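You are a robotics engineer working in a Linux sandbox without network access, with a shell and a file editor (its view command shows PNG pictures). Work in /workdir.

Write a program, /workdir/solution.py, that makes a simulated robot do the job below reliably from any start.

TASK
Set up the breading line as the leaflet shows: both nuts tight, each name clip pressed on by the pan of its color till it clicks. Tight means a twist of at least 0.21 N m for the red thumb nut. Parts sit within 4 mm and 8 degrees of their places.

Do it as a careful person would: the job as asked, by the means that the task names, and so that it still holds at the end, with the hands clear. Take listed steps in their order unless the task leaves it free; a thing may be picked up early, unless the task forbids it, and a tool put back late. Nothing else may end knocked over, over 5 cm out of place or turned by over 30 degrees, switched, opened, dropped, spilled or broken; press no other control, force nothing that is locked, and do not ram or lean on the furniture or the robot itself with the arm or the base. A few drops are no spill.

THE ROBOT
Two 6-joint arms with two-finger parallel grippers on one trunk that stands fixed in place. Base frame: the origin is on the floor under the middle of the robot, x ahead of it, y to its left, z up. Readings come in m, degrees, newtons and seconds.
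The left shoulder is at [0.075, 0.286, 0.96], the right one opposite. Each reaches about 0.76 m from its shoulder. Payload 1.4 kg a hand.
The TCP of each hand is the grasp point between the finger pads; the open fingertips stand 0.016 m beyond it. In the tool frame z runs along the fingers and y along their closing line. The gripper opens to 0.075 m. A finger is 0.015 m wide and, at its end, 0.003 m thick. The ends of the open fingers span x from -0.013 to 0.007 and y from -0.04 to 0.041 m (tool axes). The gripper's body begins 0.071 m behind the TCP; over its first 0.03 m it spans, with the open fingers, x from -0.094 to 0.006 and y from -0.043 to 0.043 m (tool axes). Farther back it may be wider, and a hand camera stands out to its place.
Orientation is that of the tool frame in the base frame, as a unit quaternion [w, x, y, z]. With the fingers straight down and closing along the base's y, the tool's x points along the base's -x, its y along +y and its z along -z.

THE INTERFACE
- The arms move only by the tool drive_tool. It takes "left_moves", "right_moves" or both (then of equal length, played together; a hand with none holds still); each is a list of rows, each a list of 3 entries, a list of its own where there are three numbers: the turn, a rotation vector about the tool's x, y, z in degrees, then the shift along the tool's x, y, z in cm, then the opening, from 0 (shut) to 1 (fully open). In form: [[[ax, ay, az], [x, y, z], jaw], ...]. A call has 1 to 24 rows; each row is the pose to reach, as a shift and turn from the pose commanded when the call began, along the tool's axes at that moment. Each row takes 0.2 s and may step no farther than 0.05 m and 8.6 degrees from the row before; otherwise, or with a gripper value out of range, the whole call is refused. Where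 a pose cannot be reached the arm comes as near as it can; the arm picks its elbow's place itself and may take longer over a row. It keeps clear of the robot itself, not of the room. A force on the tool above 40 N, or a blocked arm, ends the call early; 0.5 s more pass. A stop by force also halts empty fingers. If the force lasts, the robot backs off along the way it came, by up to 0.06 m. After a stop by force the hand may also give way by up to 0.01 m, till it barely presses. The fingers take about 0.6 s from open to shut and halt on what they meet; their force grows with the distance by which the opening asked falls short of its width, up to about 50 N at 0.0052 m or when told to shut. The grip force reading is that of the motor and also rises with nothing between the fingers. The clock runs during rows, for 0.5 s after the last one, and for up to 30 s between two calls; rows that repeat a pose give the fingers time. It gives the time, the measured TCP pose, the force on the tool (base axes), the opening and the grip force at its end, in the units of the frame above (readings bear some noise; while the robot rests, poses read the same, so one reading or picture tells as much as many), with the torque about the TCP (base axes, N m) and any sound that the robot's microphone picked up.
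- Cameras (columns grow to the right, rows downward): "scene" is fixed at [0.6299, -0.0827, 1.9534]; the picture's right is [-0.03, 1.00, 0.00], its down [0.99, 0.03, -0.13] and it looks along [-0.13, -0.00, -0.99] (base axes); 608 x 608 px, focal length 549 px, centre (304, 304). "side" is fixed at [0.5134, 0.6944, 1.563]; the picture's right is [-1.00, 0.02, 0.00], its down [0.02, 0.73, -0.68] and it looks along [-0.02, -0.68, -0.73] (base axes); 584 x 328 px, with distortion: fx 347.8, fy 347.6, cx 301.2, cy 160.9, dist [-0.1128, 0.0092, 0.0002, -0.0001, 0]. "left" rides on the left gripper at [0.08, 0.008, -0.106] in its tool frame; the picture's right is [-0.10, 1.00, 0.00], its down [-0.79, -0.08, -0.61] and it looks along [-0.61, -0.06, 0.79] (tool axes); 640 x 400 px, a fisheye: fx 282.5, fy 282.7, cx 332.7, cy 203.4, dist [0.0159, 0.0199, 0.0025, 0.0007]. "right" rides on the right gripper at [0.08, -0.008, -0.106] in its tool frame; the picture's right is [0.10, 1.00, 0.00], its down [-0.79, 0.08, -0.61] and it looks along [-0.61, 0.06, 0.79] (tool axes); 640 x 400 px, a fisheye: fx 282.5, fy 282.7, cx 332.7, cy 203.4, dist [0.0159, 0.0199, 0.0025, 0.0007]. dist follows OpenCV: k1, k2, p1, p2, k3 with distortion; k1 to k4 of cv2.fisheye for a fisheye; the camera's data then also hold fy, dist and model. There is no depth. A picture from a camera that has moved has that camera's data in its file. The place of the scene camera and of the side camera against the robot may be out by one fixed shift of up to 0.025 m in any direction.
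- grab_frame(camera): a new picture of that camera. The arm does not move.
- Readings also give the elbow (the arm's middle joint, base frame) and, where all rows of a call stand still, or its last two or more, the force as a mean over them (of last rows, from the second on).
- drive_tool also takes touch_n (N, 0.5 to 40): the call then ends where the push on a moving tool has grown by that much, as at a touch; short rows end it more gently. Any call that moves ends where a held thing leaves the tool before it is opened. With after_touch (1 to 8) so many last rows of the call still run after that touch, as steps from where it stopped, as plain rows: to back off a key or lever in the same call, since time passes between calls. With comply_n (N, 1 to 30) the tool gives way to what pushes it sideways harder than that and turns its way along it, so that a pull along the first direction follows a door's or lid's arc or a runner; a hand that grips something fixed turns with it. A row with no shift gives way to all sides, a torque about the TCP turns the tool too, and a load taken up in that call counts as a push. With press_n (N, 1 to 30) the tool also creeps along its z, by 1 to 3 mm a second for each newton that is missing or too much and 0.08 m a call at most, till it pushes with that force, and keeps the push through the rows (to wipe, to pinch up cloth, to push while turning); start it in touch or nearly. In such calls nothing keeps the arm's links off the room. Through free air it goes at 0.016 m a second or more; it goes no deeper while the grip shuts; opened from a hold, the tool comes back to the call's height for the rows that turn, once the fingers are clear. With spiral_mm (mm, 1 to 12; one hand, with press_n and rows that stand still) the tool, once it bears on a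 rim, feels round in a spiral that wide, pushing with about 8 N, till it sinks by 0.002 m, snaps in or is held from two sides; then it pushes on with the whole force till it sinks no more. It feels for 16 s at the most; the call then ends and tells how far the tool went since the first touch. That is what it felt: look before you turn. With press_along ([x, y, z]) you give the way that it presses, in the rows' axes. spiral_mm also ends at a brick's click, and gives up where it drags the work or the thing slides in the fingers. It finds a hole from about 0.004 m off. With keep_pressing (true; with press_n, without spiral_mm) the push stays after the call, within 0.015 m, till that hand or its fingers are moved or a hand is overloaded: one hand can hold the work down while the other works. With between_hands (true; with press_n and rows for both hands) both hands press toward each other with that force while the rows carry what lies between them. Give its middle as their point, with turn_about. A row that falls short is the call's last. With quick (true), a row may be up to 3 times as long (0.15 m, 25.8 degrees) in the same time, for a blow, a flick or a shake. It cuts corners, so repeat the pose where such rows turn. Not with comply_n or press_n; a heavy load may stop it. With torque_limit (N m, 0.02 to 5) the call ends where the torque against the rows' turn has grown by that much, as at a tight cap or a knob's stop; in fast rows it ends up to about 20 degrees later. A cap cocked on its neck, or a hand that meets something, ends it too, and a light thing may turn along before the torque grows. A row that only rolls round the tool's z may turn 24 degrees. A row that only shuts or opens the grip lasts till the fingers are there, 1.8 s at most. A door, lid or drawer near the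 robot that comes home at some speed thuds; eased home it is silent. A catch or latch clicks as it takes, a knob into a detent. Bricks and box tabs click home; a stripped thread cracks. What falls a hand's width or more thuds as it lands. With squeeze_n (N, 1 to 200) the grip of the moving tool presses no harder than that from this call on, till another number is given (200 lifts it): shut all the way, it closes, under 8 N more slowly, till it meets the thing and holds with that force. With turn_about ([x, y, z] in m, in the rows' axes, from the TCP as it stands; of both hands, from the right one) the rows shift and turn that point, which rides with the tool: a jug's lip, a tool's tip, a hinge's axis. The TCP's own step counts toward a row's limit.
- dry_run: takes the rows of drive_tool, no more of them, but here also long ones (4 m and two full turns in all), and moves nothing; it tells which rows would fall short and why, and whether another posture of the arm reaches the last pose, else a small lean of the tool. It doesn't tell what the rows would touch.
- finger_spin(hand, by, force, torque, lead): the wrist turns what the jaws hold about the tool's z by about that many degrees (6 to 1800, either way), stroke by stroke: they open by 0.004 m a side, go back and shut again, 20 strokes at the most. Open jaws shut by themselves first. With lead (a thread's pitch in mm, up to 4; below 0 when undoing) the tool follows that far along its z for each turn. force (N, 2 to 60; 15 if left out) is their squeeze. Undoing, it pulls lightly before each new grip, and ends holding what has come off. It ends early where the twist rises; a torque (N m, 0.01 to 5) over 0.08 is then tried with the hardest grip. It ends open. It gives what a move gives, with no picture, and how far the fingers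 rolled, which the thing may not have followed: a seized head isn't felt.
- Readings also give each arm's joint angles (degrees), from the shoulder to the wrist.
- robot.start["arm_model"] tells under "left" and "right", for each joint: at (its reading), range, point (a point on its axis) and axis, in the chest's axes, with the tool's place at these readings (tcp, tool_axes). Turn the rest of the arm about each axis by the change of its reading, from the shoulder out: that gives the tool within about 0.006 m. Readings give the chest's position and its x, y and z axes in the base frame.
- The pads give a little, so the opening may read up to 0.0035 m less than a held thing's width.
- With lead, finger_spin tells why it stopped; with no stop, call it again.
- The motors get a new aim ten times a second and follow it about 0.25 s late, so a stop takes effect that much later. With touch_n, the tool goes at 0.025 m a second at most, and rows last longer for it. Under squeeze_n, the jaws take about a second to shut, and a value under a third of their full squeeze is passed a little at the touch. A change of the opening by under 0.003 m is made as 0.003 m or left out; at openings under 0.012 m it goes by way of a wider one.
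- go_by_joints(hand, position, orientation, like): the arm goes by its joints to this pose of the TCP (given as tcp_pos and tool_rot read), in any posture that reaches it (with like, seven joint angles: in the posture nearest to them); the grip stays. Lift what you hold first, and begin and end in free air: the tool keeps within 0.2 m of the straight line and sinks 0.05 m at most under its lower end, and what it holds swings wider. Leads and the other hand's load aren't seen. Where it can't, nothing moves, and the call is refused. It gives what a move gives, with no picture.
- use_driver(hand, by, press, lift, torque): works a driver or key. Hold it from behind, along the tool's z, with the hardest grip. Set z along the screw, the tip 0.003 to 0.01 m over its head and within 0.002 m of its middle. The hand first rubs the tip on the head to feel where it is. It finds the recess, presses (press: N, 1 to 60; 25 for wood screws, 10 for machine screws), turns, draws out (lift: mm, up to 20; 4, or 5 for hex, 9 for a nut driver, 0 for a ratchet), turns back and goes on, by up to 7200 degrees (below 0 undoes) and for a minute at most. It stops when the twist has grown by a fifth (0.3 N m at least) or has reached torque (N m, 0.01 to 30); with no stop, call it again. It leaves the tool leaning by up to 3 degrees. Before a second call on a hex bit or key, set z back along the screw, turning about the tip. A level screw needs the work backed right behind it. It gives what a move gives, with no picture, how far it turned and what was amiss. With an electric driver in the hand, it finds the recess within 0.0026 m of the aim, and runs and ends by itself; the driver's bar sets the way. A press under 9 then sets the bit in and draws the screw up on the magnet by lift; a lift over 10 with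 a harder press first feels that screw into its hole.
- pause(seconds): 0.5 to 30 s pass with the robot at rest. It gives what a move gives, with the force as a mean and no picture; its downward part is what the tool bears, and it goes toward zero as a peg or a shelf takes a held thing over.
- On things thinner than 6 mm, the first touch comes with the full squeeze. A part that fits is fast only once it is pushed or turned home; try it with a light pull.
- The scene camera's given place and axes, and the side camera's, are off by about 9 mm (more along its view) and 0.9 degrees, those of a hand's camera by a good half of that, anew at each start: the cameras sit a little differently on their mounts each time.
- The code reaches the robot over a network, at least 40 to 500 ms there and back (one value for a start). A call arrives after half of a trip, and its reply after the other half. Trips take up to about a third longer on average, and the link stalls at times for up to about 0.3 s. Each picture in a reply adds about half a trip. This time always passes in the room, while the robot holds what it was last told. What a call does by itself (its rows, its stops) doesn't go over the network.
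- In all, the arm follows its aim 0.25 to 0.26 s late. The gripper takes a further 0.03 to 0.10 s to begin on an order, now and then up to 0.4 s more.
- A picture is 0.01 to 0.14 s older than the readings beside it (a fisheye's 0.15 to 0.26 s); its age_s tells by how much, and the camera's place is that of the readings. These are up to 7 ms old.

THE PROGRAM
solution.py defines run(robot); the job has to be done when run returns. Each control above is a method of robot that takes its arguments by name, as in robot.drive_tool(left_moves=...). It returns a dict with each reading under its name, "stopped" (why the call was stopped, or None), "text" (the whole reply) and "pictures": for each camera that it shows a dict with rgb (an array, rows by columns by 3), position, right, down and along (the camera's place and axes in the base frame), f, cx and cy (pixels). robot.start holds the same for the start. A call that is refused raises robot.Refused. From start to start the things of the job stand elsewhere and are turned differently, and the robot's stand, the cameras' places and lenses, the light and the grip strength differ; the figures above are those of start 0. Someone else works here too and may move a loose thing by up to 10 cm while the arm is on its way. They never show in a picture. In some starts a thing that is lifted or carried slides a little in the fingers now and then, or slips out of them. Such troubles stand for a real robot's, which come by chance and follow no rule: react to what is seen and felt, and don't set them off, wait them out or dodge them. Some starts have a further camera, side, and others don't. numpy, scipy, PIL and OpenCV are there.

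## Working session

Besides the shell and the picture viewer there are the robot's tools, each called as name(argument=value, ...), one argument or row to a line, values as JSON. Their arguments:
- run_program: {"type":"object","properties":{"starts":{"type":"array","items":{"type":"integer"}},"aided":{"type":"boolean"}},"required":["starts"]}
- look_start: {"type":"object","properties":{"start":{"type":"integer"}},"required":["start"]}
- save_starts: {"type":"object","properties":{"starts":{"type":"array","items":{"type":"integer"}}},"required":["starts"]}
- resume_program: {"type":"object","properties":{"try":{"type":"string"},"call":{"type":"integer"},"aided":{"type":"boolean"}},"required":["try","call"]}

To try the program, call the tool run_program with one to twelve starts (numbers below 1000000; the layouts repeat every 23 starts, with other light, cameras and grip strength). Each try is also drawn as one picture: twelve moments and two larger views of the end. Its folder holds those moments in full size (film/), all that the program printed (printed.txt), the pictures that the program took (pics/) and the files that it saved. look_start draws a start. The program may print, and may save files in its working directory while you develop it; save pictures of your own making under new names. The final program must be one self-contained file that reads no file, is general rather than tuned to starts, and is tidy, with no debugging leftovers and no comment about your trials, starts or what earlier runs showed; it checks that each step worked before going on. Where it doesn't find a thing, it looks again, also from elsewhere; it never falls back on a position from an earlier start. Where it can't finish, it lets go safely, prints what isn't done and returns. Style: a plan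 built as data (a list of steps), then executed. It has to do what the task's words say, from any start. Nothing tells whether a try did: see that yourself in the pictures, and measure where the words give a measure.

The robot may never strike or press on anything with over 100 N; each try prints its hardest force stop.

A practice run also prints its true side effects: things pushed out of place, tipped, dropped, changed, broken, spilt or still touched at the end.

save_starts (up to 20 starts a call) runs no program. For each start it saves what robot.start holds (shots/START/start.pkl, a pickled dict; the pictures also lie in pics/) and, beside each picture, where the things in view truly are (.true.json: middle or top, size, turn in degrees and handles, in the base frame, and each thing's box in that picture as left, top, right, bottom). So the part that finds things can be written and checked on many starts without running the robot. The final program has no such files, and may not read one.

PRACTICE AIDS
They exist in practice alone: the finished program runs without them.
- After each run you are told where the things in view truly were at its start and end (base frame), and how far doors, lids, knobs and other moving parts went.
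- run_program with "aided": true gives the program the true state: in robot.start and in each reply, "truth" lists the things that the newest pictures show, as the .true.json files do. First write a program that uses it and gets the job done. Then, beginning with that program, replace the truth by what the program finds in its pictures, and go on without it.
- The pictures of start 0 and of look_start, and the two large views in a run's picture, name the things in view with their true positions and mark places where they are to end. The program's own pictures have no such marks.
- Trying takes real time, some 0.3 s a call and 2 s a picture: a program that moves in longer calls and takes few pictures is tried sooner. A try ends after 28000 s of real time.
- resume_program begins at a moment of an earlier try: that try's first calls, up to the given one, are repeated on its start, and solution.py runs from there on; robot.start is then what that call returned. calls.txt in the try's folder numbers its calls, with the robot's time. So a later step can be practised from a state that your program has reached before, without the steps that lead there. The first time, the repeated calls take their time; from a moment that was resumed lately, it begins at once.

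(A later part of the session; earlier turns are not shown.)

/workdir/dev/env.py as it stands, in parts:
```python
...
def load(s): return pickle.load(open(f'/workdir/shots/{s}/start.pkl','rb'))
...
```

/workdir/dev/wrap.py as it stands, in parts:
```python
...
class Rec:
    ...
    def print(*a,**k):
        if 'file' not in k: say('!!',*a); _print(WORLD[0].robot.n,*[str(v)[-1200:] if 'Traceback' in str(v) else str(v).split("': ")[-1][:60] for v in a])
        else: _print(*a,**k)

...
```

```bash
cd /workdir && cat src/k_choose.py src/j_terrain.py src/j_u_lost.py
```

```text
# ---------------------------------------------------------------- choosing arms, grasps and places

FINGER_ROOM, RELEASE_ROOM = 0.012, 0.007
HANDLING_COST, TOWING_COST, MISHAP_COST = 4, 2, 3
# Where a part can stand on the frame's deck for a while: x, y, yaw and a cost, which is high near an edge.
DECK_SPOTS = {GUARD: [(x, y * step, yaw, cost + 2.5 * abs(y)) for y in (-1, 0, 1) for yaw in (-90, 90)
                      for x, step, cost in ((-143, 35, 8), (-52.5, 60, 2.5), (52.5, 60, 2), (175, 60, 6))],
              NUT: [(x, -94, 0, 2) for x in (-52.5, 52.5)]}
STROKE_HEADINGS, STROKE_PITCHES = np.arange(-270, 270, 6), (0, 15, 28, 35, 41, 46, 50)
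STROKE_HEIGHT, STROKE_OPENING, LONGEST_STROKE = 0.0155, 0.037, 90
STROKES = np.array([[hand_pose(EZ * STROKE_HEIGHT, heading, pitch) for heading in STROKE_HEADINGS]
                    for pitch in STROKE_PITCHES])
FRICTION_RADIUS = 0.19
# The robot's own body ends at this x and z; balls about the hand keep clear of it.
BODY_EDGE = np.array([0.166, 0.851])
HAND_BALLS = np.array([[-0.044, 0, -0.055, 0.065], [-0.044, 0, -0.122, 0.052], [0.08, 0, -0.106, 0.015]])

Way = collections.namedtuple("Way", "cost arm grasp twist spot")
Tow = collections.namedtuple("Tow", "arm grasp shift frames blockers")


def reach_cost(arm, tools):
    """How awkward it is for the arm to come down to each of the poses; infinite where it cannot."""
    balls = placed(tools, HAND_BALLS[:, :3])[..., ::2]
    apart = (length(np.maximum(balls - BODY_EDGE, 0)) - HAND_BALLS[:, 3]).min(-1)
    cost = np.where(apart > 0.018, np.exp(3 - apart / 0.01), np.inf)
    for height in (0, 0.04):
        joints, spare = arm.joints_for(tools + np.outer((0, 0, height, 0), (0, 0, 0, 1)))
        room = np.minimum(joints - JOINT_RANGE[:, 0], JOINT_RANGE[:, 1] - joints).min(-1)
        room = np.minimum(room, joints[..., 1] + 30)
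        cost = cost + np.where((spare > 0.004) & (room > 5), np.exp(1 - spare / 0.012) + np.exp(1 - room / 8), np.inf)
    return cost


def clearance_cost(terrain, tools, openings):
    """How tight it is around the gripper and its camera's view at each of the poses; infinite where it would touch."""
    openings = np.broadcast_to(np.minimum(openings, FULL_OPENING) / MM, tools.shape[:-2]).round().ravel()
    flat, cost = tools.reshape(-1, 4, 4), np.full(len(openings), np.inf)
    for opening, first in itertools.product(set(openings), range(0, len(flat), 1000)):
        clear = first + np.flatnonzero(openings[first:first + 1000] == opening)
        for extra, price in enumerate((3, 1.2, 0.4, 0)):
            clear = clear[terrain.headroom(flat[clear], hand_cloud(opening), extra) > 0.5 * MM]
            cost[clear] = price
    return (cost + 3 * (terrain.headroom(flat, SIGHT_LINE) < 0)).reshape(tools.shape[:-2])


def tool_costs(arms, terrain, tools, openings, wanted=True):
    """For each arm, the cost of having its hand at each of the poses."""
    costs = np.where(wanted, [reach_cost(arm, tools) for arm in arms], np.inf)
    usable = np.isfinite(costs).any(0)
    costs[:, usable] += clearance_cost(terrain, tools[usable], np.broadcast_to(openings, usable.shape)[usable])
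    return costs


def finger_room(twist):
    return FINGER_ROOM + np.abs(twist) * 0.6 * MM


def terrain_later(world, part, frame):
    """The terrain by the time of a part's turn, with the frame at this pose and the seats before it taken."""
    earlier = itertools.takewhile(lambda seat: part.name not in seat.names, SEATS)
    things = [(seat.kind.shape, frame @ seat.pose) for seat in earlier] + [(FRAME.shape, frame)]
    return Terrain(things + [(other.shape, other.pose) for other in world.loose() if other is not part])


def pick_costs(world, part, terrain=None):
    """The cost of taking a part from where it is, by arm, grasp and twist."""
    kind, twists = part.kind, np.array(TWISTS)
    tools = part.pose @ kind.approaches
    turned = tools @ inverse(kind.grasps)[:, None]
    free = world.floor_room(turned, part) > 0
    free &= kind.period > 0 and not (part.carrier or part.askew)
    openings = kind.widths[:, None] + finger_room(twists)
    costs = tool_costs(world.arms, terrain or world.terrain(part if part.askew else None), tools, openings, free | (twists == 0))
    if part.askew:
        upright = flat_pose(0.5, 0, 0, TABLE + 0.2)
        costs += clearance_cost(Terrain([(part.shape, upright)]), upright @ kind.approaches, openings)
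    mishaps = np.array([part.mishaps[arm.hand] for arm in world.arms])
    return costs + (kind.costs + MISHAP_COST * mishaps)[..., None] + np.abs(twists) / 6


def seat_costs(world, seat, frame, also=()):
    """The cost of letting a part go at a seat, by arm and grasp, were the frame at this pose and more seats taken."""
    kind, shift = seat.kind, frame @ inverse(world.frame.pose)
    terrain = Terrain([(other.shape, shift @ other.pose) for other in [world.frame] + world.seated()]
                      + [(other.kind.shape, frame @ other.pose) for other in also])
    costs = tool_costs(world.arms, terrain, frame @ seat.goals[:, None] @ kind.grasps, kind.widths + seat.room)
    return kind.any_turn((costs + seat.prices[:, None]).min(1)) + seat.steepness


def free_spots(world, part, tow):
    """Poses where a part could stand for a while: as they are now, as they are after a tow, and their costs."""
    def room_at(spots):
        rooms = [world.floor_room(spots, part, tow.frames if tow else ())]
        rooms += [outside(other.kind, placed(inverse(other.pose) @ spots, part.kind.footprint)[..., :2]).min(-1) - 0.1
                  for other in world.loose() if other.hemmed and other is not part]
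        return np.min(rooms, 0) * (world.overhang(spots, part) < 0)

    spots = np.array([flat_pose(x, y, 0) for x, y in np.vstack(GROUND[::6, ::6])])
    spots = np.vstack([spots @ pose(rotation=rot_z(yaw)) for yaw in range(0, part.kind.period or 1, 30)])
    room = batched(room_at, spots, 3000)
    free = room > 0.008
    now = later = spots[free]
    costs = 2.5 * np.exp(-room[free] / 0.02)
    terrain, sole = world.terrain(part), (part.kind.footprint + 0.012 * EZ, np.full(len(part.kind.footprint), 4))
    towing_hand = apply(FRAME.grasps[tow.grasp] if tow else pose(EZ), hand_cloud(60)[0])
    for x, y, yaw, cost in DECK_SPOTS.get(part.kind, ()):
        at = flat_pose(x * MM, y * MM, yaw, DECK * MM)
        clear = part.shape.distance(apply(inverse(at), towing_hand)).min() > 0.02
        if clear and (part.kind is GUARD or not tow) and terrain.headroom(world.frame.pose @ at, sole) > 0:
            later = np.vstack([later, [(tow.frames[-1] if tow else world.frame.pose) @ at]])
            now, costs = np.vstack([now, [world.frame.pose @ at]]), np.r_[costs, cost]
    return now, later, costs + 2 * length(now[:, :2, 3] - part.pose[:2, 3]) + HANDLING_COST


def best_way(world, costs, spot=None):
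    arm, grasp, twist = np.unravel_index(costs.argmin(), costs.shape)
    return Way(costs.min(), world.arms[arm], grasp, twist, spot)


def way_by_spot(world, part, picks, seats, tow=None):
    """The best way to a spot from which the part can go on to its seat, after the tow if there is one."""
    kind, openings = part.kind, part.kind.widths + FINGER_ROOM
    now, later, costs = free_spots(world, part, tow)
    terrains = world.terrain(part), terrain_later(world, part, tow.frames[-1]) if tow else world.terrain(part)

    def totals(down, up):
        up = up + kind.costs
        onward = np.minimum((up + seats[:, None]).min((0, 2)), up.min((0, 2)) + 5 * HANDLING_COST)
        return kind.any_turn(down), onward + (kind.any_turn(down) + picks.min(-1)[:, None]).min((0, 2))

    def bounds_at(spots):
        return totals(*[np.array([reach_cost(arm, spots[:, k, None] @ kind.grasps) for arm in world.arms]) for k in (0, 1)])[1]

    best = Way(np.inf, None, 0, 0, None)
    if len(now):
        bounds = costs + batched(bounds_at, np.stack([now, later], 1), 100)
        for batch in np.array_split(bounds.argsort(), len(now) // 30 + 1)[:12]:
            if bounds[batch[0]] >= best.cost:
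                break
            down, total = totals(*[tool_costs(world.arms, terrain, at[batch, None] @ kind.grasps, openings)
                                   for terrain, at in zip(terrains, (now, later))])
            k = (total + costs[batch]).argmin()
            way = best_way(world, picks + down[:, k, :, None], now[batch[k]])._replace(cost=total[k] + costs[batch[k]])
            best = min(best, way, key=lambda way: way.cost)
    return best


def way_to_seat(world, part, seat):
    """The best way for a part toward its seat: straight there, or to a spot where it is taken anew."""
    picks, seats = pick_costs(world, part), seat_costs(world, seat, world.frame.pose)
    ways = [best_way(world, picks + seats[..., None])]
    if np.isfinite(picks.min()) and ways[0].cost > picks.min() + seats.min() + HANDLING_COST + 2:
        ways.append(way_by_spot(world, part, picks + part.moves ** 2, seats))
    return min(ways, key=lambda way: way.cost)


def hindrance(world, seat, empty):
    """How much harder the other empty seats get to reach once this one is taken."""
    costs = [[min(seat_costs(world, other, world.frame.pose, also).min(), 30) for also in ([seat], [])]
             for other in empty if other is not seat]
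    return sum(after - before for after, before in costs)


def stroke_costs(costs):
    """From the costs along STROKE_HEADINGS, those of strokes by their first heading and their span."""
    costs, spans = np.minimum(costs, 1e4), np.arange(3, LONGEST_STROKE // 6 + 1)
    sums, first = np.cumsum(costs, -1), np.arange(1, len(STROKE_HEADINGS) - spans[-1])[:, None]
    means = (sums[..., first + spans] - sums[..., first - 1]) / (spans + 1)
    ends = costs[..., first] + costs[..., first + spans]
    steepness = (np.maximum(np.array(STROKE_PITCHES) - 32, 0) / 6) ** 2
    return means + 0.3 * ends + 55 / spans + steepness[:, None, None], first[:, 0], spans


@functools.cache
def seat_tools():
    """For each seat, the hand's poses there in the frame's axes, with their costs among the parts before it."""
    frame, found = flat_pose(0.5, 0, 0), []
    things = [(FRAME.shape, frame)]
    for seat in SEATS:
        terrain, kind = Terrain(things), seat.kind
        tools = seat.goals[:, None] @ kind.grasps
        costs = clearance_cost(terrain, frame @ tools, kind.widths + seat.room) + seat.prices[:, None]
        costs += kind.costs + seat.steepness
        found.append((tools[costs < costs.min() + 16], costs[costs < costs.min() + 16]))
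        if kind is NUT:
            tools = seat.pose @ STROKES
            found.append((tools, clearance_cost(terrain, frame @ tools, STROKE_OPENING)))
        things.append((kind.shape, frame @ seat.pose))
    return found


def working_costs(world, frames):
    """How awkward all the seats are to reach with the frame at each of these poses."""
    total = 0
    for tools, costs in seat_tools():
        clear = np.isfinite(costs)
        reach = np.full((len(world.arms), len(frames), *costs.shape), np.inf)
        reach[:, :, clear] = [reach_cost(arm, frames[:, None] @ tools[clear]) + costs[clear] for arm in world.arms]
        if costs.ndim > 1:
            reach = stroke_costs(reach)[0]
        total = total + np.minimum(np.moveaxis(reach, 1, 0).reshape(len(frames), -1).min(1), 40)
    return total


def towed(frame, point, shift):
    """The frame's poses while a point of it is drawn along a straight way; it swings in behind that point."""
    frames, count = [], max(1, round(float(length(shift)) / 0.015))
    for _ in range(count):
        lever = frame[:3, :3] @ (point - (*FRAME.outline.mean(1), 0))
        swing = np.cross(lever, shift / count)[2] / (FRICTION_RADIUS ** 2 + length(lever[:2]) ** 2)
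        frame = nudge(frame @ pose(point), np.r_[shift / count, 0, 0, swing]) @ pose(-point)
        frames.append(frame)
    return np.array(frames)


def tows_from(world, grips, point, longest, fixed):
    """The tows that the best of some grips at one point of the frame allow, each with its cost."""
    frame, loose = world.frame.pose, world.loose()
    own = np.flatnonzero(np.isfinite(grips).any(0))
    for reach, angle in itertools.product(np.arange(0.03, longest, 0.02), range(130, 231, 10)):
        shift = rot_z(angle) @ EX * reach
        costs = grips[:, own] + [reach_cost(arm, pose(shift) @ frame @ FRAME.grasps[own]) for arm in world.arms]
        arm, grasp = np.unravel_index(costs.argmin(), costs.shape)
        frames = towed(frame, point, shift)
        overhang = world.overhang(frames[-1], world.frame)
        if costs.min() < 12 and overhang < 0.03:
            gaps = np.array([outside(FRAME, placed(inverse(frames) @ part.pose, part.kind.footprint)[..., :2]).min()
                             for part in loose])
            blockers = [part for part, room in zip(loose, gaps) if room < 0.004 + 0.04 * reach]
            cost = TOWING_COST + 0.5 * costs.min() + 10 * reach + np.exp(-gaps.clip(0) / 0.012).sum()
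            cost += max(overhang - 0.012, 0) / 0.01
            cost += sum(HANDLING_COST * (0.3 + part.moves + part.kind.face_height / 0.05) for part in blockers)
            cost += sum(1000 for part in blockers if part in fixed)
            yield cost, Tow(world.arms[arm], own[grasp], shift, frames, blockers)


def hemmed_in(world, frame):
    """The loose parts that would get much harder to take with the frame at this pose."""
    return [part for part in world.loose()
            if outside(FRAME, apply(inverse(frame) @ part.pose, part.kind.footprint)[:, :2]).min() < 0.07
            and pick_costs(world, part, terrain_later(world, part, frame)).min() > pick_costs(world, part).min() + 6]


def choose_tow(world, fixed):
    """How best to draw the frame to where all its seats are in reach, if at all. Parts in fixed stay.
    A frame that can be held in few places is first drawn only a little nearer."""
    grips = tool_costs(world.arms, world.terrain(), world.frame.pose @ FRAME.grasps, FRAME.widths + FINGER_ROOM)
    grips = np.where(grips + FRAME.costs < 12, grips + FRAME.costs, np.inf)
    points = (FRAME.grasps @ inverse(PINCH))[:, :3, 3].round(4)
    usable = np.unique(points[np.isfinite(grips).any(0)], axis=0)
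    options = [option for point in usable for option in
               tows_from(world, np.where((points == point).all(1), grips, np.inf), point, 0.26 if len(usable) > 6 else 0.1, fixed)]
    poses = [world.frame.pose] + [tow.frames[-1] for _, tow in options]
    keys = np.round([[at[0, 3] / 0.015, at[1, 3] / 0.04, yaw_of(at) / 6] for at in poses])
    _, first, same = np.unique(keys, axis=0, return_index=True, return_inverse=True)
    working = batched(functools.partial(working_costs, world), np.array(poses)[first], 40)
    totals = 2 * working[same.ravel()] + ([0] + [cost for cost, _ in options])
    if totals.argmin() == 0:
        return None
    tow = options[totals.argmin() - 1][1]
    tow.blockers.extend(part for part in hemmed_in(world, tow.frames[-1]) if part not in tow.blockers + fixed)
    tow.blockers.sort(key=lambda part: part.kind is GUARD)
    return tow


# ---------------------------------------------------------------- keeping the hand clear

MARGINS = (1, 2, 3, 5, 7, 10, 14, 20)
TERRAIN_ORIGIN, TERRAIN_SIZE, HEIGHT_STEP = np.array([-0.1, -0.95]), (1200, 1900), 0.1 * MM


def cells_of(points):
    cells = ((points[..., :2] - TERRAIN_ORIGIN) / MM + 0.5).astype(np.int32)
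    return cells.clip(0, np.subtract(TERRAIN_SIZE, 1))


def paint(image, points, value):
    """Fills the convex hull of points on a map with cells of 1 mm."""
    return cv2.fillConvexPoly(image, cv2.convexHull(cells_of(points)[:, ::-1].astype(np.int32)), value)


class Terrain:
    """The height of what stands on the table, grown sideways by each of the margins."""

    def __init__(self, things):
        tops = []
        for shape, at in things:
            solids = [list(itertools.product(*box)) for box in np.stack([shape.low, shape.high], -1)]
            solids += [np.vstack([ring(x, y, z, radius) for z in ends]) for x, y, radius, *ends in shape.posts]
            tops += [apply(at, corners) for corners in solids]
        heights = np.zeros(TERRAIN_SIZE, np.uint16)
        for corners in sorted(tops, key=lambda corners: corners[:, 2].max()):
            paint(heights, corners, round((corners[:, 2].max() - TABLE) / HEIGHT_STEP))
        self.layers = np.empty((len(MARGINS), *TERRAIN_SIZE), np.uint16)
        for layer, step in zip(self.layers, np.diff((0, *MARGINS))):
            layer[:] = heights = cv2.dilate(heights, cv2.getStructuringElement(cv2.MORPH_ELLIPSE, (2 * step + 1,) * 2))

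    def headroom(self, poses, cloud, extra=0):
        """For each pose, how high a cloud stays over the terrain, with its margins so many levels wider."""
        points, levels = placed(poses, cloud[0]), cloud[1]
        cells = cells_of(points)
        ground = self.layers[np.minimum(levels + extra, len(MARGINS) - 1), cells[..., 0], cells[..., 1]]
        return (points[..., 2] - TABLE - ground * HEIGHT_STEP - levels * MM).min(-1)


SIGHT_LINE = np.linspace((0.018, 0, -0.017), (0.068, 0, -0.089), 25), np.zeros(25, int)


@functools.cache
def hand_cloud(opening_mm):
    """Points on the gripper and its camera, with the level of margin that each needs."""
    pieces = [*gripper_pieces(opening_mm * MM), *(np.array(list(itertools.product(*box))) * MM for box in CAMERA)]
    points = np.vstack([fill(corners, count) for corners, count in zip(pieces, (6, 4, 4, 3) * 2 + (7, 4, 3, 4))])
    points = points[np.unique((points / 0.003).round(), axis=0, return_index=True)[1]]
    return points, np.digitize(-points[:, 2], np.array([0, 15, 35, 55]) * MM)


# ---------------------------------------------------------------- a part that may lie any way up

BLURS = (9, 6, 4, 2.5, 1.5)
RESTING_FACES = [rot_x(90), rot_x(-90), rot_y(90), rot_y(-90), rot_x(180)]


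class Clues:
    """What a picture tells of a lost part: edges and patches of its colour that no other part accounts for."""

    def __init__(self, fit, part):
        view, self.into_camera = fit.view, inverse(fit.camera)
        colour = (likeness(Chart(view, fit.camera).against_table(view.smooth), part.colour) - 0.5) * view.usable
        for other in fit.bodies:
            if other.seen and length(np.subtract(other.colour, part.colour)) < 0.2:
                pixels = view.project(apply(self.into_camera @ other.pose, other.shape.points))
                cv2.fillConvexPoly(colour, cv2.convexHull(pixels.round().astype(np.int32)), 0)
        fit.blank_others(part)
        slope = np.stack(np.gradient(np.sqrt(view.smooth + 20), axis=(1, 0)), -1) @ (1, 1j)
        edges = (slope ** 2).sum(-1) / ((np.abs(slope) ** 2).sum(-1) + 0.25 ** 2) * view.usable
        self.view, self.scale = view, view.focal[0] * MM / length((self.into_camera @ part.lost_at)[:3, 3])
        self.maps = {blur: (gaussian_filter(edges, blur * self.scale) * np.hypot(blur * self.scale, 1),
                            gaussian_filter(colour, blur * self.scale / 2)) for blur in BLURS}

    def scores(self, poses, points, steps, blur):
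        """How well the edge samples of the part suit the picture, blurred by so many mm, at each of the poses."""
        def read(image, pixels):
            column, row = np.moveaxis((pixels + 0.5).astype(int).clip(0, np.subtract(image.shape[::-1], 1)), -1, 0)
            return image[row, column]

        inner = 0.8 * points + 0.2 * points.mean(0)
        pixels, onward, inside = (self.view.project(placed(self.into_camera @ poses, cloud))
                                  for cloud in (points, points + unit(steps) * MM, inner))
        along = (onward - pixels) @ (1, 1j)
        edges, colour = self.maps[blur]
        across = -(read(edges, pixels) * along.conj() ** 2).real / (np.abs(along) + 1e-9) / self.scale
        return (across + 0.6 * read(colour, inside)).mean(-1)


def likeliest_pose(terrain, part, clues, places):
    """The pose of a lost part that best suits the clues, at rest on the terrain near one of some poses."""
    random, shape = np.random.default_rng(len(clues)), part.shape
    pick = random.permutation(len(shape.points))[:90]
    points, steps, middle = shape.points[pick], shape.steps[pick], shape.bounds.mean(0)
    cloud = shape.points[::1 + len(shape.points) // 150]
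    cloud = cloud, np.zeros(len(cloud), int)

    def posed(middles, rotations):
        poses = np.tile(np.eye(4), (len(middles), 1, 1))
        poses[:, :3, :3], poses[:, :3, 3] = rotations, middles - rotations @ middle
        return poses

    def turns(vectors):
        return Rotation.from_rotvec(vectors).as_matrix()

    def scores(poses, blur):
        afloat = np.minimum(np.abs(terrain.headroom(poses, cloud)) / 0.015, 1)
        return np.mean([view.scores(poses, points, steps, blur) for view in clues], 0) - 0.1 * afloat

    found, count = [], 4000
    for place, width in places:
        tips = turns(random.normal(0, 22 * DEG, (count, 3)) * (1, 1, 0) * (random.random((count, 1)) < 0.7))
        tips[:count // 8] = np.resize(RESTING_FACES, (count // 8, 3, 3))
        yaws = yaw_of(place) * DEG + random.normal(0, random.choice((0.15, 5), count))
        poses = posed(place[:3, 3] + random.normal(0, width, (count, 3)), turns(np.outer(yaws, EZ)) @ tips)
        poses[:, 2, 3] -= terrain.headroom(poses, cloud)
        found.append(poses[np.argsort(-scores(poses, BLURS[0]))[:12]])
    best = np.vstack([[part.pose], *found])
    for blur in np.repeat(BLURS, 3):
        draws = random.normal(0, 0.7 * blur * MM, (len(best), 4000 // len(best), 6))
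        draws[:, 0] = 0
        starts, flat = best.repeat(draws.shape[1], 0), draws.reshape(-1, 6)
        poses = posed(placed(starts, middle[None])[:, 0] + flat[:, :3],
                      turns(flat[:, 3:] / length(points - middle).mean()) @ starts[:, :3, :3])
        marks = scores(poses, blur).reshape(len(best), -1)
        best = poses.reshape(len(best), -1, 4, 4)[np.arange(len(best)), marks.argmax(1)]
        best = best[np.argsort(-marks.max(1))[:int(0.8 * len(best)) + 1]]
    return best[0]
```

```bash
cd /workdir && ls runs | grep '^056' ; ls runs/056_357; cat dev/wrap.py | head -120
```

```text
056_start345
056_start346
056_start347
056_start350
056_start351
056_start353
056_start354
056_start356
056_start357
056_start358
056_start360
056_start362


def wrap(d,p=360): return (d+p/2)%p-p/2
import pickle as _pk, time as _t, base64 as _b, zlib as _z, traceback as _tb, os as _os, sys as _sys
class Rec:
    def __init__(s,robot): s.r=robot; s.start=robot.start; s.Refused=robot.Refused; s.log=[]; s.n=globals().get('CALL0',0); s.truth=None; s.time=0
    def __getattr__(s,n):
        f=getattr(s.r,n)
        def g(**k):
            d=f(**k); s.n+=1
            if d.get('truth'): s.truth=d['truth']
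            if n!='grab_frame':
                if d.get('stopped'): say('!! STOP',s.n,d['stopped'][:90])
                snd=[l for l in d['text'].split('\n') if 'sound' in l.lower() or 'heard' in l.lower()]
                if snd: say('!! SND',s.n,snd)
            s.log.append(_z.compress(_pk.dumps((n,k,dict(d,pictures={c:dict(p,rgb=cv2.imencode('.jpg',p['rgb'],[1,96,cv2.IMWRITE_JPEG_SAMPLING_FACTOR,cv2.IMWRITE_JPEG_SAMPLING_FACTOR_444])[1]) for c,p in d['pictures'].items()}) if n=='grab_frame' else {a:b for a,b in d.items() if a!='pictures'})),1)); s.time=d.get('time_s',getattr(s,'time',0)); return d
        return g
    def note(s,*a): s.log.append(_z.compress(_pk.dumps(('note',a,None))))
    def save(s):
        _pk.dump((s.start,[_pk.loads(_z.decompress(l)) for l in s.log]),open('log.pkl','wb'))
np.set_printoptions(suppress=True,precision=1,linewidth=200)
def g6(v): return np.r_[v[:3]/MM,v[3:]/DEG]
def ori(yaw=0,pitch=0): return rot_z(yaw)@rot_y(-pitch)@FINGERS_DOWN
def _draw(fit,sc=2):
    im=cv2.resize((255*(fit.view.rgb/255.)**.8).astype('u1'),None,fx=sc,fy=sc,interpolation=cv2.INTER_CUBIC)
    if len(fit.owner)>=10:
        for p,m in zip(fit.linearise(fit.state)[0],fit.match):
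            cv2.circle(im,tuple(int(v) for v in ((p+.5)*sc-.5)*8),5,(0,255,0) if m>0.3 else (255,0,255),-1,cv2.LINE_AA,3)
    return im[::-1,::-1,::-1].copy() if fit.view.fisheye else im[...,::-1]
def _state(world):
    return dict(parts={n:{k:(v.hand if k=='holder' and v else SEATS.index(v) if k=='seat' and v else v) for k,v in vars(p).items() if k not in('shape','kind')} for n,p in world.parts.items()},
        arms={a.hand:{k:(v.name if k=='load' and v else v) for k,v in vars(a).items() if k not in('robot','reply')} for a in world.arms},
        world={k:v for k,v in vars(world).items() if k not in('robot','parts','frame','arms')})
def _restore(world,st):
    arms={a.hand:a for a in world.arms}; vars(world).update(st['world'])
    if 'table' in st: world.table=np.array([[.3,-.5],[.8,.5]])
    for n,d in st['parts'].items():
        p=world.parts[n]; vars(p).update(d); p.holder=arms.get(p.holder); p.seat=None if p.seat is None else SEATS[p.seat]
        if p.cov.shape==(6,6): p.cov=block_diag(p.cov,np.zeros((3,3)))
    for h,d in st['arms'].items():
        a=arms[h]; vars(a).update(d); a.load=world.parts.get(a.load)
        if globals().get('RESET'): a.band=FRICTION
STATES={}; LOOKS=[]; VERBOSE=False; FOCUS=[None]
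def mark(world,name):
    STATES[name]=(world.robot.n,_pk.dumps(_state(world))); print('MARK',name,world.robot.n,flush=True)
_look=World.look
def _look2(self,arm,*a,**k):
    before=_pk.dumps(_state(self)); fit=_look(self,arm,*a,**k); n=self.robot.n
    LOOKS.append((n,arm.hand,before,_pk.dumps(_state(self))))
    _os.makedirs('fit',exist_ok=True); cv2.imwrite(f'fit/{n:04d}.jpg',_draw(fit),[1,75])
    if True:
        f=arm.load or FOCUS[0]
        say('             look',n,g6(gap(fit.camera,fit.starts[0])),'frame %.2f/%d'%(self.frame.agreement,self.frame.seen),f and '%s %.2f/%d'%(f.name,f.agreement,f.seen))
    return fit
World.look=_look2
def guarded(robot,body):
    robot=Rec(robot)
    if 'RESUME' in globals():
        pic=dict(rgb=np.zeros((8,8,3),'u1'),right=EX,down=EY,along=EZ,position=EX,f=1,cx=0,cy=0); robot.start=dict(robot.start,pictures=dict(left=pic,right=pic))
        for h in SIDE:
            for k,v in(('_tool_rot',[1,0,0,0]),('_tcp_pos',[.3,0,1]),('_opening',0)): robot.start.setdefault(h+k,v)
    world=WORLD[0]=World(robot)
    if 'RESUME' in globals(): _restore(world,_pk.loads(_z.decompress(_b.b64decode(RESUME))))
    try: body(world)
    except Exception: print(_tb.format_exc()[-1200:])
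    robot.save(); _pk.dump((STATES,LOOKS),open('states.pkl','wb'))
_follow=Arm.follow
def _follow2(self,path,*a,**k):
    q,b,w=self.joints,self.bias,self.band
    try: _follow(self,path,*a,**k)
    finally: self.robot.note('follow',self.hand,self.robot.n,q,np.array(path)[-1],self.joints,b,w,k.get('free',True))
Arm.follow=_follow2
LOGF=open('trace.txt','w') if 'open' in dir(__builtins__) or True else None
def say(*a): print(*a,file=LOGF,flush=True)
_TN={'frame':'breading frame','white pan':'white breading pan','yellow pan':'yellow breading pan','orange pan':'orange breading pan','guard':'splash guard','bridge':'drip bridge','nut':'red thumb nut','egg clip':'egg name clip','crumbs clip':'crumbs name clip','starch clip':'starch name clip','cup':'fork cup'}
def true_rel(world,part):
    T=world.robot.truth; T=T['things'] if isinstance(T,dict) else T
    if not T: return ''
    n=part.name.rstrip(' 12'); c=[o for o in T if o['name']==_TN.get(n,n)]; f=[o for o in T if o['name']=='breading frame']
    if not c or not f: return 'unseen'
    o=min(c,key=lambda o:length(np.array(o['centre'][:2])-part.pose[:2,3])); f=f[0]
    F=flat_pose(*f['centre'][:2],f['yaw'])@pose((-0.0275,-0.0015,0))
    if part is world.frame: return 'TRUE %.3f %.3f %.0f'%(*F[:2,3],f['yaw'])
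    p=apply(inverse(F),o['centre'])/MM; return 'TRUE(%.0f %.0f z%.0f yaw%.0f tilt%.0f)'%(p[0],p[1],(o['foot_top_z'][0]-TABLE)/MM,wrap(o['yaw']-f['yaw']),o['tilt'])
def clock(world):
    return '%4d %4.0fs'%(world.robot.n,world.robot.time)
WORLD=[None]
def _trace(name,before=None,after=None):
    f=globals()[name]
    def g(*a,**k):
        w=WORLD[0]
        if before: say(clock(w),name,before(*a))
        r=f(*a,**k)
        try:
            if after: say(clock(w),' ',name,'->',after(r,*a))
        except Exception as e: say('trace error',name,e)
        return r
    globals()[name]=g
def _rel(w,p): 
    at=inverse(w.frame.pose)@p.pose; return '%s (%.1f %.1f z%.1f yaw%.1f tilt%.1f) %.2f/%d %s'%(p.name,*at[:3,3]/MM,yaw_of(at),tilt_of(at),p.agreement,p.seen,true_rel(w,p))
def _gn(kind,g): return 'p%d h%d'%(PITCHES[g%14],g//28)
def _mv(w,p,way,seat=None):
    FOCUS[0]=p; mark(w,'m%d'%w.robot.n,True)
    return '%s %s %s t%d cost %.1f %s'%(p.name,way.arm.hand,_gn(p.kind,way.grasp),TWISTS[way.twist],way.cost,'seat' if way.spot is None else 'spot %.2f %.2f %.2f'%tuple(way.spot[:3,3]))
def _tw(w,t):
    FOCUS[0]=w.frame; mark(w,'m%d'%w.robot.n,True)
    return '%s %s from %.3f %.3f %.0f to %.3f %.3f %.0f'%(t.arm.hand,_gn(FRAME,t.grasp),*w.frame.pose[:2,3],yaw_of(w.frame.pose),*t.frames[-1][:2,3],yaw_of(t.frames[-1]))
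def mark(world,name,quiet=False):
    STATES[name]=(world.robot.n,_pk.dumps(_state(world)))
if 'move' in globals():
    _trace('move',_mv); _trace('tow_frame',_tw,lambda r,w,t:'%.3f %.3f %.1f %.2f %s'%(*w.frame.pose[:2,3],yaw_of(w.frame.pose),w.frame.agreement,true_rel(w,w.frame)))
    _trace('pick',None,lambda r,w,p,way:'open %.1f off %s %.2f/%d'%(way.arm.opening/MM,g6(gap(inverse(p.in_hand),p.kind.grasps[way.grasp])),p.agreement,p.seen))
    _trace('close_in',None,lambda r,w,a,*k:_rel(w,a.load)); _trace('held_fast',None,lambda r,w,a,s:'%s %s'%(r,_rel(w,a.load))); _trace('check_guard',None,lambda r,w:_rel(w,w.parts['guard'])); _trace('look_down_on',None,lambda r,w,*k:' '.join('%s:%.2f/%d:%.0f,%.0f,%.0f'%(p.name[:2],p.agreement,p.seen,length(misfit(w,p,p.seat)[:2])/MM,misfit(w,p,p.seat)[2]/MM,length(misfit(w,p,p.seat)[3:])/DEG) for p in w.seated())); _trace('let_go',lambda w,a,*k:_rel(w,a.load),lambda r,w,*k:_rel(w,FOCUS[0]))
    _trace('screw_down',lambda w,n:(FOCUS.__setitem__(0,n),mark(w,'m%d'%w.robot.n),n.name)[2],lambda r,w,n:_rel(w,n)); _trace('recover',lambda w:'',lambda r,w:' '.join('%.2f'%p.mark for p in w.loose()))
    _trace('press_home',None,lambda r,a:'%s %s'%(r,a.reply[a.hand+'_ft_force'])); _trace('next_offset',None,lambda r,w,a,s,m:'%s after %s %s'%(r/MM,np.array(m[-1])/MM,true_rel(w,a.load)))
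    _print=print
    def print(*a,**k):
        if 'file' not in k: say('!!',*a); _print(WORLD[0].robot.n,*[str(v)[-1200:] if 'Traceback' in str(v) else str(v).split("': ")[-1][:60] for v in a])
        else: _print(*a,**k)
ls: cannot access 'runs/056_357': No such file or directory
```

```bash
cd /workdir && cat dev/chain.py | head -80; ls dev | tr '\n' ' '
```

```text
exec(open('/workdir/dev/offline.py').read())
import ev,re,os
class Run:
    def __init__(s,t):
        s.t=t; d=rundir(t); s.S,L=pickle.load(open(d+'/states.pkl','rb')); s.L={l[0]:l for l in L}; s.trace=open(d+'/trace.txt').read().split('\n')
        st,log=pickle.load(open(d+'/log.pkl','rb')); log=[l for l in log if l[0]!='note']; n0=len(open(d+'/calls.txt').read().strip().split('\n'))-len(log)
        s.log={n0+1+k:l for k,l in enumerate(log)}
    def picture(s,n):
        p=dict(list(s.log[n][2]['pictures'].values())[0]); p['rgb']=cv2.imdecode(p['rgb'],1); return p
    def truth(s,n):
        last={}
        for k in range(max(min(s.log),n-60),n+1):
            by={}
            for o in (s.log[k][2].get('truth') or []): by.setdefault(o['name'],[]).append(o)
            last.update({a:b for a,b in by.items() if len(b)>=len(last.get(a,[])) or k==n})
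        return sum(last.values(),[])
    def true_rel(s,n,name,near):
        T=s.truth(n); org,yaw=ev.errors(T,True); F=flat_pose(*org,yaw)
        return min((inverse(F)@true_pose(o) for o in T if o['name']==tname(name)),key=lambda a:length(a[:3,3]-near))
    def moves(s,pat):
        cur=None
        for l in s.trace:
            m=re.match(r' *(\d+) +\d+s move (.*) (left|right) (p\S+ h\d+ t\S+) cost \S+ (\w+)',l)
            if m: cur=(int(m[1]),m[2],m[4]) if re.search(pat,m[2]) and m[5]=='seat' and m[4].endswith('t0') else None; ci=None
            elif cur and 'close_in ->' in l: ci=ci or int(l.split()[0])
            elif cur and '!!' in l: cur=None
            elif cur and 'let_go ->' in l: yield cur+(ci,int(l.split()[0])); cur=None
W0=[None]
def world_at(R,n,after=False):
    W=World(Fake(ST0)); _restore(W,pickle.loads(R.L[n][3 if after else 2])); return W
ST0=load(0)
def chain(R,n0,name,n1,released=lambda p:None):
    mine=prev=None; out={}
    for n in sorted(k for k in R.L if n0<k<=n1):
        W=world_at(R,n); p=W.parts[name]; arm=[a for a in W.arms if a.hand==R.L[n][1]][0]; target=None
        if mine is None:
            f=Part(name,p.kind,p.colour); p.cov,p.stretch=f.cov,f.stretch; p.doubt(SURVEYED); target=p
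        elif p.holder and not mine.holder:
            T=prev@inverse(p.in_hand); g=min(p.kind.grasps,key=lambda g:np.abs(g-inverse(p.in_hand)).sum()); off=gap(inverse(mine.pose@g)@T,np.eye(4))
            p.in_hand=inverse(g@nudge(np.eye(4),off*(1,0,1,0,1,0))); p.pose=arm.tool@p.in_hand; p.cov,p.stretch=mine.cov,mine.stretch; p.loosen(.6,2); target=p
        elif mine.holder and not p.holder:
            p.cov,p.stretch=mine.cov,mine.stretch; p.pose[2,3]=(W.frame.pose@p.seat.pose)[2,3]+p.seat.thread; p.doubt(spread(2,2,1.5,2.5)); released(p); target=p
        else: p.pose,p.cov,p.stretch,p.in_hand=mine.pose,mine.cov,mine.stretch,mine.in_hand
        W.robot.next={'pictures':{arm.hand:R.picture(n)}}; fit=W.look(arm,target); mine=p; prev=pickle.loads(R.L[n][3])['parts'][name]['pose']
        at=inverse(W.frame.pose)@p.pose; out[n]=((at[:3,3]-R.true_rel(n,name,at[:3,3])[:3,3])/MM,p.agreement,fit)
    return out
RUNS=['042_start%d'%s for s in(117,120,121,124,126,127,128,131,134)]
def report(pat,runs=RUNS,verbose=True,**k):
    A=[]
    for t in runs:
        R=Run(t)
        for n0,name,g,ci,n1 in R.moves(pat):
            o=chain(R,n0,name,n1,**k); ks=sorted(o); e=[o[ci][0],o[ks[-2]][0],o[n1][0]]; A.append(e)
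            if verbose: print(t[-3:],n0,name[:4],g,*['(%4.1f %4.1f %4.1f)'%tuple(v) for v in e],'%.2f %.2f'%(o[ci][1],o[n1][1]),flush=True)
    print('med',np.median(np.array(A)[...,2],0).round(1),'rms',*np.sqrt((np.array(A)**2).mean(0)).round(1),'top',*np.sort(length(np.array(A)[...,:2]),0)[-3:].T.round(1),flush=True)

_m.py _s.py cam.py chain.py close.py dims.py dims2.py dims3.py drop.py e1.py e10.py e11.py e12.py e13.py e2.py e3.py e4.py e5.py e6.py e7.py e8.py e9.py env.py errs.py ev.py fingerfit.py fits.py fl.py full.py fv.py jl.py kin.py layouts.py mk.py mk_surv.py models.py offline.py plot.py raw.py replay.py short.py smoke.py sub.py t_143.py t_145.py t_146.py t_calls.py t_ci.py t_contact.py t_cup2.py t_cup3.py t_cup4.py t_deck.py t_face.py t_fast.py t_find.py t_fric.py t_fric2.py t_grid.py t_grid2.py t_h0.py t_h1.py t_hf.py t_insp.py t_insp2.py t_j.py t_lock.py t_lock2.py t_look.py t_mem.py t_person.py t_piv.py t_plan.py t_rel.py t_room.py t_scan.py t_slip.py t_slips.py t_str.py t_surv.py t_surv2.py t_surv3.py t_surv4.py t_survey.py t_sv.py t_tow.py t_track.py t_var.py t_wind.py t_x.py tr.sh tx.py wrap.py x1.py x2.py x3.py x4.py xlib.py 
```

```bash
cd /workdir && cat > dev/t_tw.py <<'E'
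import pickle,glob,numpy as np,sys
np.set_printoptions(suppress=True,precision=2,linewidth=220)
for d in sorted(glob.glob('/workdir/runs/%s_*'%sys.argv[1])):
    S,L=pickle.load(open(d+'/states.pkl','rb'))
    st=pickle.loads(L[-1][3])
    for n in('nut 1','nut 2'):
        p=st['parts'][n]; t=np.array(p['twists'])
        print(d[-3:],n,len(t),'free %.2f'%np.median(t[:12]),'stalls',p['stalls'],t[-12:])
E
python dev/t_tw.py 056; ls runs/056_start357; cat runs/056_start357/*.txt | grep -i -m10 'nut' | cut -c1-220
```

```text
345 nut 1 41 free 0.04 stalls 5 [0.05 0.08 0.11 0.07 0.08 0.01 0.12 0.26 0.44 0.31 0.48 0.69]
345 nut 2 42 free 0.09 stalls 5 [0.11 0.12 0.06 0.11 0.06 0.09 0.05 0.32 0.48 0.24 0.76 0.75]
346 nut 1 43 free 0.08 stalls 4 [0.09 0.08 0.09 0.06 0.1  0.05 0.07 0.12 0.19 0.33 0.57 0.73]
346 nut 2 52 free 0.09 stalls 5 [0.07 0.12 0.09 0.09 0.05 0.15 0.1  0.24 0.23 0.44 0.73 0.77]
347 nut 1 49 free 0.04 stalls 6 [ 0.04 -0.04  0.04  0.1   0.04  0.08  0.24  0.4   0.39  0.34  0.35  0.58]
347 nut 2 55 free 0.09 stalls 6 [0.07 0.07 0.07 0.09 0.08 0.11 0.37 0.3  0.31 0.47 0.75 0.75]
350 nut 1 51 free 0.04 stalls 4 [0.01 0.03 0.07 0.04 0.05 0.04 0.03 0.09 0.38 0.38 0.57 0.52]
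350 nut 2 45 free 0.12 stalls 5 [0.1  0.07 0.07 0.1  0.06 0.13 0.11 0.3  0.44 0.45 0.7  1.01]
351 nut 1 31 free 0.08 stalls 6 [0.09 0.05 0.08 0.09 0.06 0.06 0.37 0.35 0.32 0.74 0.35 0.39]
351 nut 2 29 free 0.07 stalls 5 [0.07 0.08 0.07 0.09 0.08 0.09 0.07 0.43 0.2  0.35 0.62 1.04]
353 nut 1 51 free 0.06 stalls 6 [0.06 0.06 0.08 0.05 0.08 0.1  0.3  0.36 0.42 0.19 0.45 0.4 ]
353 nut 2 44 free 0.09 stalls 6 [0.09 0.09 0.09 0.11 0.11 0.09 0.28 0.23 0.2  0.25 0.59 0.6 ]
354 nut 1 51 free 0.09 stalls 6 [0.03 0.08 0.06 0.06 0.08 0.06 0.48 0.5  0.38 0.36 0.45 0.46]
354 nut 2 47 free 0.08 stalls 3 [0.08 0.1  0.12 0.12 0.1  0.09 0.1  0.1  0.08 0.25 0.59 0.61]
356 nut 1 47 free 0.10 stalls 6 [0.08 0.05 0.08 0.11 0.1  0.08 0.28 0.37 0.6  0.51 0.44 0.46]
356 nut 2 43 free 0.06 stalls 7 [0.08 0.09 0.08 0.06 0.08 0.23 0.24 0.29 0.39 0.27 0.34 0.38]
357 nut 1 41 free 0.10 stalls 6 [0.07 0.09 0.05 0.07 0.11 0.04 0.32 0.39 0.66 0.45 0.42 0.42]
357 nut 2 60 free 0.07 stalls 19 [0.23 0.21 0.26 0.29 0.24 0.32 0.29 0.28 0.34 0.29 0.34 0.31]
358 nut 1 45 free 0.07 stalls 6 [0.06 0.12 0.07 0.06 0.07 0.11 0.2  0.37 0.21 0.21 0.79 0.84]
358 nut 2 45 free 0.05 stalls 5 [0.06 0.05 0.05 0.07 0.09 0.01 0.01 0.32 0.35 0.33 0.51 0.71]
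360 nut 1 49 free 0.10 stalls 4 [0.08 0.1  0.12 0.13 0.11 0.1  0.06 0.08 0.53 0.3  0.55 0.78]
360 nut 2 51 free 0.07 stalls 11 [0.12 0.19 0.48 0.46 0.27 0.34 0.29 0.27 0.27 0.28 0.31 0.39]
362 nut 1 43 free 0.06 stalls 5 [0.03 0.06 0.05 0.03 0.04 0.04 0.07 0.44 0.35 0.35 0.51 0.67]
362 nut 2 44 free 0.11 stalls 6 [0.11 0.1  0.11 0.11 0.12 0.08 0.59 0.35 0.44 0.53 0.69 0.67]
calls.txt
film
film.png
fit
log.pkl
pics
printed.txt
solution.py
states.pkl
trace.txt
27 the nut 1 is not where it was expected
  24  101s move nut 1 right p0 h8 t0 cost 5.4 spot 0.37 -0.49 0.74
             look 27 [ 1.1 -3.  -1.1 -0.5  0.  -0.1] frame 0.72/106 nut 1 0.01/55
!! Trouble in 'bring the frame within reach': the nut 1 is not where it was expected
  33  151s hunt nut 1
  34  151s    lay nut 1 (-194 -244 z9 yaw86 tilt0)
             look 37 [-1.5  0.3 -2.2  0.1 -0.1 -0.2] frame 0.68/317 nut 1 0.01/55
  37  170s    lay nut 1 (-193 -245 z9 yaw86 tilt0)
  37  170s   hunt -> nut 1 (-193 -245 z9 yaw86 tilt0) TRUE(-192 -246 z8 yaw-121 tilt0)
  39  181s move nut 1 right p20 h0 t0 cost 5.9 spot 0.53 -0.39 0.74
```

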